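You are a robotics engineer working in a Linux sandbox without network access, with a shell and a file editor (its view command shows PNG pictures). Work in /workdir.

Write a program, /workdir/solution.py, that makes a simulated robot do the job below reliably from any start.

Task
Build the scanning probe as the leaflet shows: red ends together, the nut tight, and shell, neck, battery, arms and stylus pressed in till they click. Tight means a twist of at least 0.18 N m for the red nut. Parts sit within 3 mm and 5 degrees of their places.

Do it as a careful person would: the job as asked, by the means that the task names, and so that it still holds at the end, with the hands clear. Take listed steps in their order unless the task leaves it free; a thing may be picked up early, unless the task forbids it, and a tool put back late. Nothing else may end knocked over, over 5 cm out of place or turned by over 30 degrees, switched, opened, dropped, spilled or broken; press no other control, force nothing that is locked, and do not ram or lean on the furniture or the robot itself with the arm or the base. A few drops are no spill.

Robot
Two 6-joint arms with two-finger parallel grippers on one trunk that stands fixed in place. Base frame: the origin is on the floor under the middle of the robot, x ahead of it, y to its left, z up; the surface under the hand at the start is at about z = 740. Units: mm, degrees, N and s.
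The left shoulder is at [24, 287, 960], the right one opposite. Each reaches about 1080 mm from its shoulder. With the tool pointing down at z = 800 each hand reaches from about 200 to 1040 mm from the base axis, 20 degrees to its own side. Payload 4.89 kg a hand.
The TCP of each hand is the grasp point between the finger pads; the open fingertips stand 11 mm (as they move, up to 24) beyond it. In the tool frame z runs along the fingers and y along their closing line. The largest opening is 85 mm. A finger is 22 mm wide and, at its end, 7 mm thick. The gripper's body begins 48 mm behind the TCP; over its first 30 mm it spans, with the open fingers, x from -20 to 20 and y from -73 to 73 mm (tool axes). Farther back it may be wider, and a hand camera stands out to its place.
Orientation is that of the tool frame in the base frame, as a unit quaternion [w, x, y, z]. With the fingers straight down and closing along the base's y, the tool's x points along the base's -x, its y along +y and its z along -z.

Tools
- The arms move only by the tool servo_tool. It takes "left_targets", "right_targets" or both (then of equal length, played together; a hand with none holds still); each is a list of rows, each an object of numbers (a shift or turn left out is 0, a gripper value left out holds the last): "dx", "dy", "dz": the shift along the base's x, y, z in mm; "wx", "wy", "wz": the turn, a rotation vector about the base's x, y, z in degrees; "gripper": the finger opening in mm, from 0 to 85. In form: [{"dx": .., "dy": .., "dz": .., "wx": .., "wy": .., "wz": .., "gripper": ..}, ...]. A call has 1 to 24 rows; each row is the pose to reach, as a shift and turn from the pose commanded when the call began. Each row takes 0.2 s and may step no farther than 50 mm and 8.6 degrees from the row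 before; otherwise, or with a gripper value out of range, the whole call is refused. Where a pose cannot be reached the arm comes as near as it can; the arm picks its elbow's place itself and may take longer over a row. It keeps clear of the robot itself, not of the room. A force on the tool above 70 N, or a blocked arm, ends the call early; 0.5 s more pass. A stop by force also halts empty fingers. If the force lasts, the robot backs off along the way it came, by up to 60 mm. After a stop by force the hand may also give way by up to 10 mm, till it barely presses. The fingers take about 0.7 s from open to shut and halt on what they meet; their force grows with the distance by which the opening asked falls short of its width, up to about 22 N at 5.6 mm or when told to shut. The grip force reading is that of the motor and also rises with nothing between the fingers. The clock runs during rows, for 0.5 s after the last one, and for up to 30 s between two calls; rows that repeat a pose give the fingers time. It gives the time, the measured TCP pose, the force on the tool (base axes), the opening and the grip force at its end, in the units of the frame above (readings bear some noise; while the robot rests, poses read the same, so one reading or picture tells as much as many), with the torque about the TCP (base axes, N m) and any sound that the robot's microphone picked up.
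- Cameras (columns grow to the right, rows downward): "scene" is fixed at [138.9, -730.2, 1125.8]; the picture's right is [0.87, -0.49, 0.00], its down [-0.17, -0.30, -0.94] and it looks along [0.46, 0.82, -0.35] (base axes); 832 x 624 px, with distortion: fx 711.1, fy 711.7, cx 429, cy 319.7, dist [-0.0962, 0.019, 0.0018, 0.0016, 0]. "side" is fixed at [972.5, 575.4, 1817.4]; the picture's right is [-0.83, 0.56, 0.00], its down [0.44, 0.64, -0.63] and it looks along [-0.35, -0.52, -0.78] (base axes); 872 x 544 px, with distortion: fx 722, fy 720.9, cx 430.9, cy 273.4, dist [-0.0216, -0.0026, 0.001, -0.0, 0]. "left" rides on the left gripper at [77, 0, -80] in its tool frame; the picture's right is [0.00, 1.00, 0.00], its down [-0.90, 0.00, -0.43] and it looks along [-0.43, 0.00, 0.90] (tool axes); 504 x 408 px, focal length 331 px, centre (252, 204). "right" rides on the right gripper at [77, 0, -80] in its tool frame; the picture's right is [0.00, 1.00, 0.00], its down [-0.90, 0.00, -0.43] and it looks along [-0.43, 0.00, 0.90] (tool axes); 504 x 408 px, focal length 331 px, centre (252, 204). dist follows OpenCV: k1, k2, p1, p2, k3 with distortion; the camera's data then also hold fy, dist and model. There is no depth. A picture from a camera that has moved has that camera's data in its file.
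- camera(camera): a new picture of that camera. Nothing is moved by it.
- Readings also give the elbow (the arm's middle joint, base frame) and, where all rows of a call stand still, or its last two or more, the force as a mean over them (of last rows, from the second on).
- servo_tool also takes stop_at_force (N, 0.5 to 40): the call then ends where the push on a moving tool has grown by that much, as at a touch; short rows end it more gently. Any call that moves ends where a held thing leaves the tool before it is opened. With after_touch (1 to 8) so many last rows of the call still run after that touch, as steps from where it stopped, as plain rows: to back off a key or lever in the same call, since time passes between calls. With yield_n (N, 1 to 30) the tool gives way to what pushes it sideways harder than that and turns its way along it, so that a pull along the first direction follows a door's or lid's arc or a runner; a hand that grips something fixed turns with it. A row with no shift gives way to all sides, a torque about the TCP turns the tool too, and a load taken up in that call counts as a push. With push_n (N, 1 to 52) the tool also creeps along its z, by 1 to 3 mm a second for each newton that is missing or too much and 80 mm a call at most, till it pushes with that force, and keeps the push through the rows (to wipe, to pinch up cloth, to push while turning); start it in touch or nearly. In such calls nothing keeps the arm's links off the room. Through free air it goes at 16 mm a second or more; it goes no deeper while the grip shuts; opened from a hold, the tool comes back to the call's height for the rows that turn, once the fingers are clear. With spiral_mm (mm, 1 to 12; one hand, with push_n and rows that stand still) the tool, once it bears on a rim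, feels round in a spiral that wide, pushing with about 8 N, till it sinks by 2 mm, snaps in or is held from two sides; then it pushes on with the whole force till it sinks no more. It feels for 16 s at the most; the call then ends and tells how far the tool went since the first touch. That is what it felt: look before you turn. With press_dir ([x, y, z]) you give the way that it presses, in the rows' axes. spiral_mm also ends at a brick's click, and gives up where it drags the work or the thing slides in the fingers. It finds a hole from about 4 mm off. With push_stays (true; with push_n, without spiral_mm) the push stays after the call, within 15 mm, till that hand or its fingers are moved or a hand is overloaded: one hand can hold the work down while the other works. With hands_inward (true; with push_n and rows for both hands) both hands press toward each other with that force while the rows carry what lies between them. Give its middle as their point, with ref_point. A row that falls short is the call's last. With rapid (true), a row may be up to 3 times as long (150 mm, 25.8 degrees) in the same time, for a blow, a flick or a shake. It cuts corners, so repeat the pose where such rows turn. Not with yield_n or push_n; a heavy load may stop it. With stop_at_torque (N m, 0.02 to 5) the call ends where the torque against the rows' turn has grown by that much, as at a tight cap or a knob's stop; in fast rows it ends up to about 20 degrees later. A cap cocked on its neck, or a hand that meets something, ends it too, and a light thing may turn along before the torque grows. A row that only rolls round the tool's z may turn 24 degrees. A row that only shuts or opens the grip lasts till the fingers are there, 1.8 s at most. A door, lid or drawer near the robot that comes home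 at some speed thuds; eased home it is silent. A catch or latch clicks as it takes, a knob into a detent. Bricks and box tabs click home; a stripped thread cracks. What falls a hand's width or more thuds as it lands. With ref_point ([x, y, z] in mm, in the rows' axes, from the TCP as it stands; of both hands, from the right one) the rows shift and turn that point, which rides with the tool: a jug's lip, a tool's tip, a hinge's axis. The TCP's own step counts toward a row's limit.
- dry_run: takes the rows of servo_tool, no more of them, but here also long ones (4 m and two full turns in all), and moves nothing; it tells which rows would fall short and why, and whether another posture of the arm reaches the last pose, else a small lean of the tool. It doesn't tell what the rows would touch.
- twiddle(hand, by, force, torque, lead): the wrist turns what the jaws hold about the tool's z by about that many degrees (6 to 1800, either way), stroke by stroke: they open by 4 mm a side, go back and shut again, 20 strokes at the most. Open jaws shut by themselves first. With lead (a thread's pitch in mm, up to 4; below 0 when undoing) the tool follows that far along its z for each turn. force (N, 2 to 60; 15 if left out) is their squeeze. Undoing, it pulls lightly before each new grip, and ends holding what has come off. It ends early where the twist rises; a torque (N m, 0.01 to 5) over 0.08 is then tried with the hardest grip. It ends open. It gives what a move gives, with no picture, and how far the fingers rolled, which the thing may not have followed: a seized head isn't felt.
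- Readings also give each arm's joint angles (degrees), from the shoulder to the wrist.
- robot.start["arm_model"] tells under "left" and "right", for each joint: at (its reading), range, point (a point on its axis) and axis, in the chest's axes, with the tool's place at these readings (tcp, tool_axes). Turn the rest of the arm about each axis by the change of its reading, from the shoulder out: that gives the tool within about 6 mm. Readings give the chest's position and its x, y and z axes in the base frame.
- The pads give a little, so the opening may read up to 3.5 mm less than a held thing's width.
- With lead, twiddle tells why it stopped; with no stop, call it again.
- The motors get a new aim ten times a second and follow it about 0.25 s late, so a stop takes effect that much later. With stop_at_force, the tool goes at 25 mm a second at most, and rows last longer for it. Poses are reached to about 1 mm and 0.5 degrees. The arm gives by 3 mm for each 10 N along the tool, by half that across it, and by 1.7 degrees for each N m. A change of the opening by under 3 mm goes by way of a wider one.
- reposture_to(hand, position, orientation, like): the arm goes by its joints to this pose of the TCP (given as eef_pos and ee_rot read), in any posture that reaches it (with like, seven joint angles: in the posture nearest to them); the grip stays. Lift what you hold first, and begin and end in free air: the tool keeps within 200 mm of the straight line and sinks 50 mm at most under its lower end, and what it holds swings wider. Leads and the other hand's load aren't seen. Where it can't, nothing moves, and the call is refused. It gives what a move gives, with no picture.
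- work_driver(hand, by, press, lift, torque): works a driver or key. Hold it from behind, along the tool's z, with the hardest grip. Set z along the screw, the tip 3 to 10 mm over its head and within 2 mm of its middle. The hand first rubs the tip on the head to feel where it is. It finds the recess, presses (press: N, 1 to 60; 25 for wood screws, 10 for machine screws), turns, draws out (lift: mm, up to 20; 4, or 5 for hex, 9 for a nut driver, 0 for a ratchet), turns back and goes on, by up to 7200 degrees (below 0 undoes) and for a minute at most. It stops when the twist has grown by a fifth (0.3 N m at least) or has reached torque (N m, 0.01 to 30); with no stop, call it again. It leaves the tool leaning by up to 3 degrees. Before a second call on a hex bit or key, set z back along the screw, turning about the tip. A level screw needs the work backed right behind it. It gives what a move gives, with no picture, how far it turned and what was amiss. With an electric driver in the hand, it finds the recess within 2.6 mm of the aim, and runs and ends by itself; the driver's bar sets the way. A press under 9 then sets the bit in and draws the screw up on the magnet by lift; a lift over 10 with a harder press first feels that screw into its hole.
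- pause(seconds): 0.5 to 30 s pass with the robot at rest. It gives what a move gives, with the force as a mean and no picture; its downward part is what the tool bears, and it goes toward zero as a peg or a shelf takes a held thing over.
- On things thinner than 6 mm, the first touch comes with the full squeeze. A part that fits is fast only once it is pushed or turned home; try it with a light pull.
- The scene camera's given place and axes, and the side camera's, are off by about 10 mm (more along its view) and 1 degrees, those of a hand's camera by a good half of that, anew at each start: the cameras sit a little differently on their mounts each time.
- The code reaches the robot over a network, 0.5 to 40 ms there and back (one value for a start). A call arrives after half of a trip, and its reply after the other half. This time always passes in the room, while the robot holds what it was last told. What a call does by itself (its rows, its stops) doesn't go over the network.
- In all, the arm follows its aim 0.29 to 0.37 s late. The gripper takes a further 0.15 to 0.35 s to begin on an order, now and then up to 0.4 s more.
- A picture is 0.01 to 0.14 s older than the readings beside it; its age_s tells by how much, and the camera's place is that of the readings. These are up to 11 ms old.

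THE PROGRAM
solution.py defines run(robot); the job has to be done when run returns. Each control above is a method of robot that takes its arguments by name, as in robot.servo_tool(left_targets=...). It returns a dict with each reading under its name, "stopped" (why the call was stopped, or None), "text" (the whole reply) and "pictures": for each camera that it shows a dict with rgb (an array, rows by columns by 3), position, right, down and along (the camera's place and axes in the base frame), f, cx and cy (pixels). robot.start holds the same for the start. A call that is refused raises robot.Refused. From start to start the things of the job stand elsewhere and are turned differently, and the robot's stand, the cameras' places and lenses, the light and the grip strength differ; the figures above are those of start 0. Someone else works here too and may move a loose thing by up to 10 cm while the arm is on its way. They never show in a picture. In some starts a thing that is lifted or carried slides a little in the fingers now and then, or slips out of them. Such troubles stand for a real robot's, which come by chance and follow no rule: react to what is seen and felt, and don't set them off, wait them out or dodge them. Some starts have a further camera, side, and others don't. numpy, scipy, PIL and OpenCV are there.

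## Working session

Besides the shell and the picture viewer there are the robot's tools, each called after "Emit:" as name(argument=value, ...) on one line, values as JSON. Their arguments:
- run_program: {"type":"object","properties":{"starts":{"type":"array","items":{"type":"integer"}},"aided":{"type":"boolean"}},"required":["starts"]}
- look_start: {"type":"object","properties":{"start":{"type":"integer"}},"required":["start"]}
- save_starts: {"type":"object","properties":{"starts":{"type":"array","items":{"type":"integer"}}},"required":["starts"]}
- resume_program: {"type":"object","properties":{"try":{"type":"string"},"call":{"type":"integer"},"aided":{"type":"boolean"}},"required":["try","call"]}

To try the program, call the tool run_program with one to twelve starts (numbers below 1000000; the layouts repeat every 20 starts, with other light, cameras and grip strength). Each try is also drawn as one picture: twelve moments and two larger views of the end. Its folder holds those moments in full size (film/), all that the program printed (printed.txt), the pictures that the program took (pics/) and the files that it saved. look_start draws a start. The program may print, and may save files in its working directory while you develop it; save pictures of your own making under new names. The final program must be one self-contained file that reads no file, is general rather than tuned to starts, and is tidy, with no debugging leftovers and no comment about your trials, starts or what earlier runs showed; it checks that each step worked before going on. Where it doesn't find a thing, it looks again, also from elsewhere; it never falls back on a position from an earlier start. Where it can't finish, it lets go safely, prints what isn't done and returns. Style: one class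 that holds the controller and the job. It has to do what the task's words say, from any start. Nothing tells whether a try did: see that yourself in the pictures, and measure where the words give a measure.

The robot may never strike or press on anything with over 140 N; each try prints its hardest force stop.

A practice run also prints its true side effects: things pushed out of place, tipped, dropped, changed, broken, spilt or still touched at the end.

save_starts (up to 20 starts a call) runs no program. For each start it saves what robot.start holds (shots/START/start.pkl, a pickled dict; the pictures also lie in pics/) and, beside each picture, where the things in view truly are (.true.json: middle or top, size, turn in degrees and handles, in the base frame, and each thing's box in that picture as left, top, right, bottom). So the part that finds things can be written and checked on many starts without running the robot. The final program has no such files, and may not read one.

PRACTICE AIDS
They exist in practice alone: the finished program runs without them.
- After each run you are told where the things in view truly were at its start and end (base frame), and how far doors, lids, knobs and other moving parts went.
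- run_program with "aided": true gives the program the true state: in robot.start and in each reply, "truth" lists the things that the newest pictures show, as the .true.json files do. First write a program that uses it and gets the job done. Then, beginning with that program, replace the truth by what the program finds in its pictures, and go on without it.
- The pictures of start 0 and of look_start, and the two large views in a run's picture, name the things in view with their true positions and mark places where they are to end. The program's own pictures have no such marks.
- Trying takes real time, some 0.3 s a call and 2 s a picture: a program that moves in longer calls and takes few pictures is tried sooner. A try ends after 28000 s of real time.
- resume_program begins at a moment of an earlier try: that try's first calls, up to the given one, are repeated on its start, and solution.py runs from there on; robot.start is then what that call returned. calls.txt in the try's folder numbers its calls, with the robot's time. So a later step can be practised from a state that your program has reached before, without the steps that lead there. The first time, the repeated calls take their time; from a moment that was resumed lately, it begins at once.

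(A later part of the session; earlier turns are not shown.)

```bash
cd /workdir; sed -n 1,345p dev/src/e_job.py
```

```text
    # ---- Getting to know the table ----

    def look_round(self, hand, stations):
        self.park(OTHER[hand])
        views = []
        for x, y in stations:
            self.travel(hand, pointing((x, y * SIDE[hand], 1050), 0, 14), 85, ROUGHLY)
            views.append(self.look(hand))
        return views

    def look_about(self, hand, spot, turn=120, aslant=45):
        """Close pictures of a spot from three sides, this turn apart, with the hand so far off the spot."""
        self.release_work()
        self.park(OTHER[hand])
        over = pointing((*spot, TABLE + max(130, 45 + self.charted(self.relief(self.things(), 110), spot))), 0)
        inward = np.linspace(0, (560, 140 * SIDE[hand], 1000) - over[:3, 3], 30)
        over = next(shifted(over, step) for step in inward if self.arm_span(hand, shifted(over, step))[1] > 0)
        (middle, spare), views = self.arm_span(hand, over), []
        for yaw in (middle + turn, middle, middle - turn):
            self.travel(hand, pointing(over[:3, 3], yaw) @ pose((min(spare, aslant), 0, 0)), 85, ROUGHLY)
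            views.append(self.look(hand))
        return views

    @staticmethod
    def hands_for(spot):
        """Both hands, first the one on the spot's side."""
        return sorted(SIDE, key=lambda hand: -SIDE[hand] * spot[1])

    def survey(self):
        """Finds all parts, the cameras' true places and the free table."""
        views, groups, self.loose = [], [], []
        for hand in SIDE:
            views += self.look_round(hand, STATIONS)
            self.learn_tint(hand, views[-4:])
        for name, part in KINDS.items():
            pattern = [self.body(name, rest, on_stand=True) for rest in part.rests]
            match = self.search(views, pattern, self.loose)
            for hand in SIDE:
                if match.score < LIKELY:
                    views += self.look_round(hand, FURTHER_STATIONS)
                    match = self.search(views[-4:], pattern, self.loose)
            if match.score < LIKELY:
                raise RuntimeError(f"the {name} can't be found")
            self.loose += match.bodies
            groups.append(match)
        self.chart_table(views)
        close = [view for hand in ("right", "left") for view in self.look_about(hand, self.cluster(hand), 80, 0)]
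        self.calibrate(views + close, [match.bodies for match in groups])
        for view in views:
            view.colours = None
        for match in groups:
            self.refind(match.views[0], match.bodies, self.things(*match.bodies), 18)
        self.chart_table(views)

    def cluster(self, hand):
        """The spot on the hand's side with the most parts round it."""
        spots = grid(np.arange(420, 700, 20), np.arange(0, 300, 20) * SIDE[hand])
        middles = np.array([body.pose[:2, 3] for body in self.loose if body.kind.sides < 12 and not body.stand])
        return spots[np.exp(-(norm(spots[:, None] - middles, axis=2) / 80) ** 2).sum(1).argmax()]

    def calibrate(self, views, groups):
        """Measures each group of parts in each picture, to find where they and the cameras truly are."""
        for span in (30, 10, 4):
            traces = []
            for view, group in product(views, groups):
                copies, others = self.placed(group, pose()), self.things(*group)
                if (sum(len(self.trace(view, body, others).points) for body in group) > 30
                        and self.refind(view, copies, others, span) > LIKELY
                        and self.fit([view], copies, AFLOAT, others=others) > SURE):
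                    for trace in self.measure([view], copies, others, 2):
                        trace.body = group[copies.index(trace.body)]
                        traces.append(trace)
            for hand in SIDE:
                if sum(trace.view.hand == hand for trace in traces) < 6:
                    raise RuntimeError(f"the {hand} camera shows too few of the parts")
            self.adjust(traces)

    def take_stock(self):
        """Looks over the table again, and finds those parts that are no longer where they were."""
        views = [view for hand in SIDE for view in self.look_round(hand, STATIONS)]
        for body in self.loose:
            near = sorted(views, key=lambda view: norm(self.project(view, body.pose[:3, 3]) - view.centre))[:3]
            shares = [self.fit([view], self.placed([body], pose()), others=self.things(body)) for view in near]
            body.astray = body.astray or max(shares) < SURE
        for body in sorted(self.loose, key=lambda body: -np.ptp(body.solids[0].corners, axis=0).prod()):
            if body.astray:
                self.look_for(body)
        self.chart_table(views)

    def sightings(self, spot, patterns, others):
        """Looks from high over the spot, then all over the table; yields the best match of each look."""
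        hands, station = self.hands_for(spot), (np.clip(spot[0], 400, 720), np.clip(abs(spot[1]), 0, 440))
        self.release_work()
        for hand, stations in [(hands[0], [station])] + list(product(hands, (STATIONS, FURTHER_STATIONS))):
            views = self.look_round(hand, stations)
            yield max((self.search(views, pattern, others) for pattern in patterns), key=score)

    def leads(self, body, others):
        """Yields spots that are worth a close look: where the body seems to be, has been, or could be hidden."""
        haunts, body.haunts = [self.middle([body])] + body.haunts, []
        hideouts = sorted((self.middle([other]) for other in others), key=lambda spot: norm(spot - haunts[0]))
        for sighting in self.sightings(haunts[0], [[lie] for lie in self.lies(body)], others):
            if sighting.score > 0.6 * LIKELY:
                yield self.middle(sighting.bodies)
            yield from haunts
        yield from hideouts

    def look_for(self, body):
        """Finds a part that has fallen or been moved, and makes out how it lies."""
        self.leave_stand(body)
        others, best, visited = self.things(body), Record(score=0.0), []
        for spot in self.leads(body, others):
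            if all(norm(spot - old) > 25 for old in visited):
                visited.append(spot)
                views = self.look_about(self.hands_for(spot)[0], spot)
                best = max(best, self.make_out(views, body, spot, others), key=score)
            if best.score > SURE - 0.04 * min(len(visited), 5):
                break
        if best.score < 0.6 * LIKELY:
            raise RuntimeError(f"the {body.name} can't be found")
        body.pose, body.astray = best.bodies[0].pose, False

    def look_for_work(self):
        base = self.built[0]
        pattern = self.placed(self.built, inv(turned(yaw_of(base.pose), base.pose[:3, 3])))
        for sighting in self.sightings(base.pose[:2, 3], [pattern], self.things(*self.built)):
            if sighting.score > LIKELY:
                for body, found in zip(self.built, sighting.bodies):
                    body.pose, body.astray = found.pose, False
                return
        raise RuntimeError("the probe can't be found")

    # ---- Picking up and setting down ----

    def plan(self, body, seat):
        """The easiest way to take the body to its seat: a hand, a grasp, and a pose of the body at either end."""
        turns = [turned(360 * side / body.kind.sides) for side in range(body.kind.sides)]
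        reliefs, ways = self.reliefs(body), []
        for hand in ("right",) if body.kind.is_rod else SIDE:
            for grasp in body.kind.grasps:
                grasp = self.off_table(grasp, [body.pose])
                points, rated = underside(grasp.opening), []
                for end in (body.pose, seat):
                    eases = [self.ease(hand, end @ turn @ grasp.pose, points, reliefs) for turn in turns]
                    rated.append((max(eases), turns[np.argmax(eases)]))
                (pick_ease, pick_turn), (seat_ease, turn) = rated
                ways.append(Record(hand=hand, grasp=grasp, rest=body.pose @ pick_turn, seat=seat @ turn, turn=turn,
                                   open=pick_ease > 0, ease=min(pick_ease, seat_ease) + 0.2 * (pick_ease + seat_ease)))
        return self.easiest(body, ways)

    def holds(self, body, yaw):
        """Yields the places where fingers of this yaw can pinch the body."""
        points = moved(turned(-yaw), self.outline([body]))
        centre = (points[:, 0].min() + points[:, 0].max()) / 2
        for shift in range(-48, 49, 4):
            inner, outer = (points[np.abs(points[:, 0] - centre - shift) < half] for half in (6, 12))
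            if len(inner) and 3.5 < np.ptp(outer[:, 1]) < min(np.ptp(inner[:, 1]) + 1, 62):
                width, across = np.ptp(inner[:, 1]), (inner[:, 1].min() + inner[:, 1].max()) / 2
                levels = inner[np.abs(inner[:, 1] - across) > width / 2 - 0.6, 2]
                level = max((levels.min() + levels.max()) / 2, points[:, 2].max() - 58)
                yield Record(middle=moved(turned(yaw), (centre + shift, across, level)), width=width,
                             top=levels.max(), off_centre=abs(shift))

    def rescue_grasps(self, body, axis, turn, lie):
        """Yields grasps along this axis, each with a cost, by which the body can be turned so far into the lie."""
        yaw, rests = np.degrees(np.arctan2(-axis[0], axis[1])), [body.pose, shifted(lie, UP * TABLE)]
        leans = (-0.3 * turn, -0.5 * turn) if turn else (0, -20, 20, -35, 35)
        for hold, lean, (depth, gap) in product(self.holds(body, yaw), leans, ((6, 14), (3, 14), (4, 7), (0, 7))):
            aim = pointing(hold.middle, yaw, lean) @ pose((0, 0, depth - finger_reach(hold.width)))
            grasp = self.off_table(grasp_at(inv(body.pose) @ aim, hold.width, gap), rests)
            tool = body.pose @ grasp.pose
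            if lowest_tip(tool, hold.width) < hold.top - 3.3:
                missed = sum((np.array(apart(miss.tool, tool)) < (8, 30)).all() for miss in body.misses)
                shallow = 20 - depth - gap + apart(aim, tool)[0]
                yield grasp, hold.off_centre / 3 + abs(lean) / 8 + 30 * abs(axis[2]) + shallow + 40 * missed

    def plan_rescue(self, body):
        """The best way to take up a body that lies badly, and to tip it toward upright by up to a quarter turn."""
        tilt, reliefs, ways = np.degrees(np.arccos(np.clip(body.pose[2, 2], 0, 1))), self.reliefs(body), []
        axes = [sign * axis for axis in body.pose[:3, :3].T for sign in (1, -1) if abs(axis[2]) < 0.6]
        for axis, turn in product(axes, {0, tilt * (tilt > 40)}):
            lie = self.resting(body, levelled(pose(spin=axis * turn) @ body.pose))
            gain = 60 * lie[2, 2] + 30 * lie[2, 0] * (body.kind.sides == 1)
            for (grasp, cost), hand in product(self.rescue_grasps(body, axis, turn, lie), SIDE):
                points = np.r_[underside(grasp.opening), underside(round(grasp.width))]
                ease = self.ease(hand, body.pose @ grasp.pose, points, reliefs)
                ways.append(Record(hand=hand, grasp=grasp, rest=body.pose, lie=lie, open=ease > 0,
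                                   ease=(200 + min(ease, 15) if ease > 0 else 20 * ease) + gain - cost))
        if not ways:
            body.astray = True
            raise RuntimeError(f"the {body.name} offers no hold")
        return self.easiest(body, ways)

    @staticmethod
    def easiest(body, ways):
        return max(ways, key=lambda way: way.ease - 8 * sum(miss.hand == way.hand for miss in body.misses))

    @staticmethod
    def off_table(grasp, rests):
        """The grasp, drawn back as far as the fingertips need to clear the table at these poses of the body."""
        tools = [rest @ grasp.pose for rest in rests]
        back = max(0, *((TABLE + 0.3 - lowest_tip(tool, grasp.width)) / -tool[2, 2] for tool in tools))
        return Record(pose=grasp.pose @ pose((0, 0, -back)), width=grasp.width, opening=grasp.opening)

    def over(self, tool, opening, body, gap):
        """The tool pose raised till its fingertips are this far over the body and the hand is clear of all else."""
        points = moved(tool, underside(opening))
        rise = (TABLE + 3 + self.charted(self.relief(self.things(body), 3), points) - points[:, 2]).max()
        return at_level(tool, max(self.outline([body])[:, 2].max() + gap + 15, tool[2, 3] + rise))

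    def from_work(self, points):
        """How near the points come to the middle of the work, seen from above."""
        return min((norm(points[:, :2] - base.pose[:2, 3], axis=1).min() for base in self.built[:1]), default=np.inf)

    def pick_up(self, name, seat):
        """Takes a part of this kind for the seat; one that lies badly is first set right on free table."""
        for _ in range(10):
            body = self.part(name)
            if body.astray:
                self.look_for(body)
            way = self.plan(body, seat) if body.pose[2, 2] > 0.998 and len(body.misses) < 3 else None
            if way and way.open:
                if body.kind.is_rod and self.from_work(moved(way.rest @ way.grasp.pose, [(0, 0, 0), WRIST])) > 150:
                    self.steady_hub()
                else:
                    self.release_work()
                if self.approach(body, way, LIKELY) and self.take(body, way, 3.5):
                    body.way, body.home = way, None if name == "board" else way.rest
                    body.haunts.append(seat[:2, 3])
                    return body
                continue
            self.release_work()
            way = self.plan_rescue(body)
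            if not (way.open or body.cramped):
                body.cramped = True
                if self.from_work(self.outline([body])) < 130 and any(other.name == "shell" for other in self.built):
                    self.make_room()
                    raise RuntimeError(f"the {name} lay too near the probe")
                continue
            if self.approach(body, way, 0.4 * LIKELY) and self.take(body, way, 7):
                self.set_down(way.hand, self.free_place(way.hand, way.lie))
            body.astray = True
        raise RuntimeError(f"the {name} can't be picked up")

    def approach(self, body, way, least):
        """Measures the body from just above; tells whether it is seen where the way was planned for."""
        body.pose = way.rest
        body.misses.append(Record(hand=way.hand, tool=body.pose @ way.grasp.pose))
        self.park(OTHER[way.hand])
        self.travel(way.hand, self.over(body.pose @ way.grasp.pose, 85, body, 25), 85, ROUGHLY)
        view, others = self.look(way.hand), self.things(body)
        self.discount(view, others)
        body.astray = self.refind(view, [body], others, 12) < least
        return not body.astray and (np.array(apart(way.rest, body.pose)) < (12, 10)).all()

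    def take(self, body, way, leeway):
        """Goes down round the body, grips it and lifts it a little; tells whether it came, about as wide as due."""
        hand, grasp = way.hand, way.grasp
        goal = body.pose @ grasp.pose
        above = self.over(goal, grasp.opening, body, 12)
        body.haunts = [self.middle([body])]
        self.grip(hand, grasp.opening)
        self.glide(hand, above)
        if not self.creep(hand, goal, 8, step=5):
            self.grip(hand, 0)
            if self.opening(hand) > 2 and abs(self.opening(hand) - grasp.width) < leeway + grasp.width / 20:
                miss = inv(self.tool(hand)) @ goal
                body.grip = pose(miss[:3, 3] * (1, 0, 1), spin_of(miss) * (0, 1, 0)) @ inv(grasp.pose)
                self.held[hand], body.width, body.way, body.home = body, self.opening(hand), None, None
                self.leave_stand(body)
                if not self.creep(hand, shifted(goal, UP * 15), 15, step=5):
                    body.misses, body.cramped = [], False
                    return True
                self.held[hand], body.astray = None, True
            self.grip(hand, grasp.opening)
        self.glide(hand, at_level(self.tool(hand), above[2, 3] + 15))
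        return False

    def leave_stand(self, body):
        if body.stand:
            self.stands.append(Record(name="stand", pose=body.pose, solids=body.stand, stand=[]))
            body.stand = []

    def check_grip(self, view, body):
        """Measures how the body sits in the fingers; all but a thin one would show it if they had slid down."""
        body.pose = view.tool @ body.grip
        slides = [pose(-UP * slide) for slide in (2.5, 5, 7.5, 10) if body.width > 6]
        if self.fit_best([view], [body], slides, IN_FINGERS, frame=view.tool, favour=1.25) < LIKELY:
            body.way = None
            raise RuntimeError(f"the {body.name} sits askew in the fingers")
        body.grip = inv(view.tool) @ body.pose

    def free_place(self, hand, lie):
        """A pose like lie for the held body, on bare table near the hand and within easy reach of both hands."""
        body, spots = self.held[hand], grid(np.arange(340, 760, 15), np.arange(-360, 360, 15))
        radius = norm(self.outline([self.body(body.name, lie)])[:, :2], axis=1).max()
        spare = [cKDTree(self.outline(self.things())[:, :2]).query(spots)[0], self.charted(self.open_table, spots)]
        spare += [norm(spots - base.pose[:2, 3], axis=1) - 110 - 40 * body.kind.is_rod for base in self.built[:1]]
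        for shoulder in SHOULDERS.values():
            out = norm(spots - shoulder[:2], axis=1)
            spare += [out - 300, 900 - out]
        ratings = np.minimum(np.min(spare, 0) - radius, 60) - norm(spots - body.pose[:2, 3], axis=1) / 12
        reliefs, points, places = self.reliefs(), underside(round(body.width) + 14), []
        tall = self.relief(self.things(), 140)
        for index in np.argsort(-ratings)[:120:6]:
            for yaw in range(0, 360, 20):
                place = turned(yaw, (*spots[index], TABLE)) @ lie
                tool = place @ inv(body.grip)
                wrist = moved(tool, WRIST)
                eases = [self.ease(hand, tool, points, reliefs), wrist[2] - TABLE - 70 - self.charted(tall, wrist)]
                if body.kind.is_rod:
                    regrasp = shifted(place @ body.kind.grasps[0].pose, UP * 8)
                    eases.append(self.ease("right", regrasp, points, reliefs))
                places.append((min(eases) + ratings[index] / 4 + 50 * (min(eases) > 0), place))
        return max(places, key=lambda place: place[0])[1]

    def set_down(self, hand, place, within=np.inf):
        """Lowers the held body till it bears and lets go, unless it bears more than within over the place."""
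        body = self.held[hand]
        goal = place @ inv(body.grip)
        self.cruise(hand, shifted(goal, UP * 25))
        above = at_level(goal, max(self.aim[hand][2, 3], goal[2, 3] + 25))
        self.glide(hand, above)
        if not self.creep(hand, shifted(goal, UP * 8), 6, step=5):
            self.creep(hand, shifted(goal, -2 * UP), 6, step=2)
        if body.pose[2, 3] - place[2, 3] > within:
            body.way = None
            self.glide(hand, shifted(above, UP * 20))
            raise RuntimeError(f"something is in the way of the {body.name}")
        self.let_go(hand, UP)
        body.pose = place

    def put_aside(self, hand):
        """Sets the held body down where it came from, if it stood well there, or else on free table."""
        body = self.held[hand]
        if body.home is None:
            self.set_down(hand, self.free_place(hand, self.resting(body, levelled(body.pose))))
        else:
            self.set_down(hand, body.home)
            body.stand = body.kind.stand if body.home[2, 3] > TABLE + 20 else []

    def let_go(self, hand, way=None):
        """Opens the hand and draws it back, along its fingers unless a way is given."""
        self.held[hand] = None
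        self.steadying.discard(hand)
```

```bash
cd /workdir; sed -n 346,700p dev/src/e_job.py
```

```text
        self.grip(hand, self.opening(hand) + 12)
        self.glide(hand, shifted(self.aim[hand], 65 * (-self.aim[hand][:3, 2] if way is None else way)), leeway=25)

    # ---- Keeping track of the work ----

    def part(self, name):
        """The loose part of this kind that is in hand, or else gives the least trouble."""
        return min((body for body in self.loose if body.name == name),
                   key=lambda body: (body not in self.held.values(), len(body.misses) + body.cramped))

    def join(self, body, seat):
        """Counts the body as built in, at this pose on the base."""
        self.loose = [other for other in self.loose if other is not body]
        self.built.append(body)
        body.seat = seat
        body.pose = self.work_frame(body.name) @ seat

    def crown(self):
        """The hub and what it carries: these can turn a little on the neck."""
        return [body for body in self.built if body.name in ("hub", "nut", "arm")]

    def work_frame(self, name="base"):
        """The frame in which the seat of this kind of part is given."""
        anchor = self.crown()[0] if name in ("nut", "arm") else self.built[0]
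        return anchor.pose @ inv(anchor.seat)

    def twist(self):
        """How far the hub is turned out of line with the base."""
        return yaw_of(inv(self.work_frame()) @ self.work_frame("arm")) if self.crown() else 0

    def find_work(self, hand, slack=ON_TABLE):
        """Measures, from where the hand is, what it holds and where the work stands."""
        view, crown, twist = self.look(hand), self.crown(), self.twist()
        if self.held[hand]:
            self.check_grip(view, self.held[hand])
        trunk = [body for body in self.built if body not in crown]
        others = self.things(*self.built) + [body for body in self.held.values() if body]
        share = self.fit_best([view], trunk, [], slack, others + crown)
        if share < 0.55 and slack is ON_TABLE:
            copies = self.placed(trunk, pose())
            self.refind(view, copies, others + crown, 15)
            share = self.fit_best([view], trunk, [copies[0].pose @ inv(trunk[0].pose)], slack, others + crown)
        if crown:
            motion = self.work_frame() @ crown[0].seat @ turned(twist) @ inv(crown[0].pose)
            for body in crown:
                body.pose = motion @ body.pose
            self.fit_best([view], crown, [], ON_PEG, others + trunk)
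        if share < LIKELY and not self.steadying:
            self.built[0].astray = True
            raise RuntimeError("the probe isn't where it was")
        return view

    def proud(self, view, body):
        """How far the picture shows a built-in body to stand out of its seat; infinite if it isn't there."""
        copy, place = self.placed([body], pose()), self.work_frame(body.name) @ body.seat
        outward = -place[:3, :3] @ body.kind.way_in
        motions = [pose(outward * step) for step in (-3, 3, 6, 9)]
        share = self.fit_best([view], copy, motions, IN_SOCKET, self.things(body), favour=1.25)
        return (copy[0].pose[:3, 3] - place[:3, 3]) @ outward if share > 0.3 else np.inf

    def sits(self, hand, body, within):
        """Tells whether the body is seen so near its seat, from where the hand is or else from close by."""
        if self.proud(self.find_work(hand), body) < within:
            return True
        return np.median([self.proud(view, body) for view in self.look_about(hand, self.middle([body]))]) < within

    def hold_work(self, hand, grasp, width, frame="base"):
        """Grips the work at a pose that is given in one of its frames."""
        self.park(OTHER[hand])
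        self.travel(hand, self.work_frame(frame) @ grasp @ pose((0, 0, -60)), 85)
        self.find_work(hand)
        goal = self.work_frame(frame) @ grasp
        self.glide(hand, goal @ pose((0, 0, -40)), width + 14)
        self.steadying.add(hand)
        if not self.creep(hand, goal, 6, step=5):
            self.grip(hand, 0)
        if abs(self.opening(hand) - width) > 3:
            raise RuntimeError("the probe can't be held")

    def release_work(self):
        for hand in sorted(self.steadying):
            self.let_go(hand)

    def steady_hub(self):
        """Has the left hand hold the hub, leaving the side toward the right hand free."""
        if "left" not in self.steadying:
            facing = 90 * round((-90 - yaw_of(self.work_frame())) / 90)
            grasp = turned(facing, (NECK_X, 0, 0)) @ pointing((-22, 0, HUB_Z + 5 + finger_reach(46)), 0)
            self.hold_work("left", grasp, 46, "arm")

    def hold_shell(self, turns=()):
        """Grips the shell near its nose, with the hand that can best turn the work by these motions."""
        self.release_work()
        covered = sum(body.name == "arm" for body in self.built) == 4
        grasp = SHELL_FROM_THE_FRONT if covered else SHELL_FROM_ABOVE
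        reliefs, points = self.reliefs(*self.built), underside(70)
        hand = max(SIDE, key=lambda hand: 3 * SIDE[hand] + min(
            self.ease(hand, self.work_frame() @ turn @ grasp, points, reliefs) for turn in (pose(), *turns)))
        self.hold_work(hand, grasp, 56)
        return hand

    def slide_work(self, shift, turn):
        """Slides the work on the table by a shift and a turn, both in its own frame."""
        phases = np.linspace(0, np.pi, int(max(abs(turn), norm(shift)) / 4.8) + 4)[1:]
        motions = [turned(share * turn, share * np.array(shift)) for share in (1 - np.cos(phases)) / 2]
        hand = self.hold_shell(motions)
        frame, start = self.work_frame(), self.aim[hand]
        for body in self.loose:
            body.astray = body.astray or self.from_work(self.outline([body])) < 90
        self.follow(hand, [frame @ motion @ inv(frame) @ start for motion in motions])
        for body in self.built:
            body.pose = self.aim[hand] @ inv(start) @ body.pose
        self.let_go(hand)
        self.find_work(hand)

    def turn_work(self, yaw):
        """Turns the work on the table till it has this yaw."""
        for _ in range(4):
            turn = wrapped(yaw - yaw_of(self.work_frame()))
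            if abs(turn) < 15:
                return
            self.slide_work((0, 0, 0), np.clip(turn, -100, 100))
        raise RuntimeError("the probe can't be turned")

    def make_room(self):
        """Slides the work a hand's width toward free table."""
        frame, steps = self.work_frame(), circle(95)
        ratings = sum(self.rate_sites(frame[:2, 3] + share * steps, yaw_of(frame), self.built) for share in (0.5, 1))
        self.slide_work((*steps[ratings.argmax()] @ frame[:2, :2], 0), 0)

    # ---- Putting together ----

    def rate_sites(self, spots, yaw, work):
        """Rates spots for the work by the room round it and by how easily both hands reach it."""
        parts = cKDTree(self.outline(self.things(*work))[:, :2])
        room = [parts.query(spots + step * turned(yaw)[:2, 0])[0] - 60 for step in (-45, -15, 15, 45)]
        spare = [self.charted(self.open_table, spots) - 100, 150 - self.charted(self.relief([], 110), spots)]
        for body in self.loose:
            if body.kind.is_rod and body.stand:
                lane = np.linspace(body.pose[:2, 3], body.pose[:2, 3] - (220, 0), 12)
                spare.append(cKDTree(lane).query(spots)[0] - 150)
        for shoulder in SHOULDERS.values():
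            out = norm(spots - shoulder[:2], axis=1)
            spare += [out - 380, 850 - out]
        return np.minimum(np.min(spare + room, 0), 45) + np.minimum(np.min(spare, 0), 60) / 10

    def choose_site(self, base):
        """The best pose for the base, with its nose toward the right hand if there is room for that."""
        spots, sites = grid(np.arange(320, 700, 10), np.arange(-200, 260, 10)), []
        for yaw in (270, 240, 210, 180):
            ratings = self.rate_sites(spots, yaw, [base])
            sites.append((ratings.max() + 12 * (yaw == 270), turned(yaw, (*spots[ratings.argmax()], TABLE))))
        return max(sites, key=lambda site: site[0])[1]

    def set_base(self):
        if not self.built:
            base = self.part("base")
            if base not in self.held.values():
                self.pick_up("base", self.choose_site(base))
            self.set_down(base.way.hand, base.way.seat, within=12)
            self.join(base, pose())
            self.find_work(base.way.hand)

    def feel_in(self, hand, goal, way, depth):
        """Tries the socket at the goal, then round about it; returns the hand's free load once past the rim."""
        across, catches = unit(np.cross(way, goal[:3, 1])), self.catches()
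        for sideways, up in FEELERS:
            aim = shifted(goal, sideways * goal[:3, 1] + up * across)
            self.creep(hand, shifted(aim, -way * (depth + 3)), 6, step=4)
            if (aim[:3, 3] - self.tool(hand)[:3, 3]) @ way > depth + 7:
                break
            free = self.force(hand)
            blocked = self.creep(hand, shifted(aim, -way * (depth - 3.5)), 6, step=2)
            if self.catches() > catches or not blocked and (free - self.force(hand)) @ way < 3:
                return free
        return None

    def press(self, hand, goal, way, free, catches=0):
        """Pushes on, harder when it sticks, till so many catches hold or, with none due, till it bears at the goal."""
        force, limit = (4, 11) if catches else (2, 7)
        short = np.inf
        for _ in range(14):
            before, short = short, (goal[:3, 3] - self.tool(hand)[:3, 3]) @ way
            push = self.force(hand) - free
            aside, pushing = (push - (push @ way) * way) / (3 * STIFFNESS), -push @ way
            force += 2.3 * (short > before - 0.7 and (pushing > 1 or bool(self.state["stopped"])))
            if (self.catches() >= catches if catches else short < 1.2 and pushing > 1) or force > limit or short < -8:
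                break
            ahead = max((force - pushing) / STIFFNESS + max(short, 0) * (pushing < 2.5), 1.2 * (pushing < 1))
            self.creep(hand, shifted(self.aim[hand], aside + way * ahead), max(force - pushing, 0) + 3, step=2)
        if not self.state["stopped"]:
            self.follow(hand, [pose(self.tool(hand)[:3, 3] - self.aim[hand][:3, 3]) @ self.aim[hand]] * 2)
        return short

    def press_anew(self, hand, goal, way, free, catches):
        """Draws back and presses again; the stylus is left in place meanwhile, as the fingers may meet the nose."""
        body, back = self.held[hand], -3.5 * way
        if body and body.name == "stylus":
            self.grip(hand, body.width + 5)
            self.creep(hand, shifted(self.aim[hand], back), 7, step=2)
            self.grip(hand, 0)
            body.grip = inv(self.tool(hand)) @ shifted(body.pose, -back)
            return self.press(hand, shifted(goal, back), way, free, catches)
        self.creep(hand, shifted(self.aim[hand], back), 7, step=2)
        return self.press(hand, goal, way, free, catches)

    def insert(self, hand, body, seat):
        """Measures the held body and the work in one picture, and puts the body in; tells whether it went home."""
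        part, place = body.kind, self.work_frame(body.name) @ seat
        inward = place[:3, :3] @ part.way_in
        self.glide(hand, shifted(place @ inv(body.grip), -inward * (part.clear + 15)) @ pose((0, part.peek, 0)))
        self.find_work(hand, UNTOUCHED if body.name == "stylus" else ON_TABLE)
        place = self.work_frame(body.name) @ seat
        goal, inward = place @ inv(body.grip), place[:3, :3] @ part.way_in
        if part.clear > part.depth:
            self.glide(hand, shifted(goal, -inward * (part.clear + 8)))
        snaps, catches = self.sounds.count("snap"), self.catches() + 1
        free = self.feel_in(hand, goal, inward, part.depth)
        if free is not None and part.clicks:
            short = self.press(hand, goal, inward, free, catches)
            if self.catches() < catches and short < 2.5:
                short = self.press_anew(hand, goal, inward, free, catches)
            if self.catches() >= catches or self.sounds.count("snap") > snaps and short < 2.5:
                return True
        elif free is not None:
            rise = (THREAD + 1) * (body.name == "nut")
            if self.press(hand, shifted(goal, -inward * rise), inward, free) + rise < part.depth - 2.5:
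                return True
        self.creep(hand, shifted(goal, -inward * (part.clear + 15)), 12, step=5)
        return False

    def install(self, name, seat):
        """Takes a part of this kind to its seat, puts it in and checks that it sits there."""
        if any(body.name == name and apart(body.seat, seat)[0] < 1 for body in self.built):
            return
        body, level = self.part(name), KINDS[name].is_rod
        if body not in self.held.values():
            if level:
                self.turn_work(90 - yaw_of(seat))
            body = self.pick_up(name, self.work_frame(name) @ seat)
            body.seat = seat @ body.way.turn
        if level:
            self.steady_hub()
        hand, lead = body.way.hand, pose(-body.kind.way_in * (body.kind.clear + 15 + 90 * level))
        self.travel(hand, self.work_frame(name) @ body.seat @ lead @ inv(body.grip) @ pose((0, body.kind.peek, 0)))
        if not any(self.insert(hand, body, body.seat) for _ in range(2)):
            self.put_aside(hand)
            raise RuntimeError(f"the {name} doesn't go home")
        self.let_go(hand)
        self.join(body, body.seat)
        rise = THREAD * (name == "nut")
        body.pose = shifted(body.pose, UP * rise)
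        if not self.sits(hand, body, rise + 3.5):
            self.loose.append(self.built.pop())
            body.astray = True
            raise RuntimeError(f"the {name} doesn't sit in its place")

    def mend(self):
        """Presses the shell home again if a catch has been heard to let go."""
        due = sum(body.kind.clicks for body in self.built)
        if self.catches() < due:
            hand = self.hold_shell()
            if self.catches() < due:
                self.press_anew(hand, self.aim[hand], -UP, self.force(hand), due)
            self.let_go(hand)
            self.find_work(hand)
        if self.catches() < due:
            raise RuntimeError("a catch has let go")

    def tighten_nut(self):
        """The right hand holds the shell while the left one runs the nut down and makes it tight."""
        nut = self.built[-1]
        self.turn_work(270)
        self.hold_work("right", SHELL_FROM_THE_FRONT, 56)
        top = pointing(nut.pose[:3, 3] + UP * (4.5 + finger_reach(27)), -20)
        self.travel("left", shifted(top, UP * 45), 41)
        self.creep("left", top, 6, step=5)
        self.steadying.add("left")
        for _ in range(5):
            stopped = self.order("twiddle", hand="left", by=1800, lead=PITCH, torque=0.26)
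            self.aim = {hand: self.tool(hand) for hand in SIDE}
            if stopped:
                break
        nut.pose = self.work_frame("nut") @ nut.seat
        self.release_work()
        if "rose to the torque" not in (stopped or "") or not self.sits("left", nut, 2):
            raise RuntimeError("the nut isn't tight")

    # ---- The job ----

    def recover(self, keep_hold):
        """Notes what has slipped, lets go of the work and finds that again if need be."""
        for hand, body in self.held.items():
            if body:
                self.held[hand] = None
                self.grip(hand, 0)
                if self.opening(hand) < 1.5:
                    body.astray = True
                    continue
                sound = abs(self.opening(hand) - body.width) < 1
                self.held[hand], body.width = body, self.opening(hand)
                if not (keep_hold and sound and body.way):
                    self.put_aside(hand)
        self.release_work()
        if self.built and self.built[0].astray:
            self.look_for_work()

    def insist(self, step, *arguments):
        """Carries out a step, and begins it anew after a mishap; tells whether it got done."""
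        for attempt in range(7):
            try:
                if attempt:
                    self.recover(keep_hold=attempt == 1)
                    if step not in (self.survey, self.withdraw) and not any(self.held.values()):
                        self.take_stock()
                step(*arguments)
                return True
            except Exception as mishap:
                print(f"Mishap: {mishap}.")
        return False

    def withdraw(self):
        self.recover(keep_hold=False)
        for hand in ("right", "left"):
            self.park(hand)

    def build(self):
        steps = [("finding the parts", self.survey), ("the base", self.set_base)]
        steps += [(f"the {name}", self.install, name, KINDS[name].seats[0])
                  for name in ("laser", "board", "camera", "shell", "neck", "battery", "hub", "nut")]
        steps += [("tightening the nut", self.tighten_nut)]
        steps += [(f"the {name}", self.install, name, seat) for name in ("arm", "stylus") for seat in KINDS[name].seats]
        while steps and self.insist(*steps[0][1:]):
            steps.pop(0)
            self.insist(self.mend)
        self.insist(self.withdraw)
        print("Not done: " + ", ".join(step[0] for step in steps) + "." if steps else "The probe is built.")
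```

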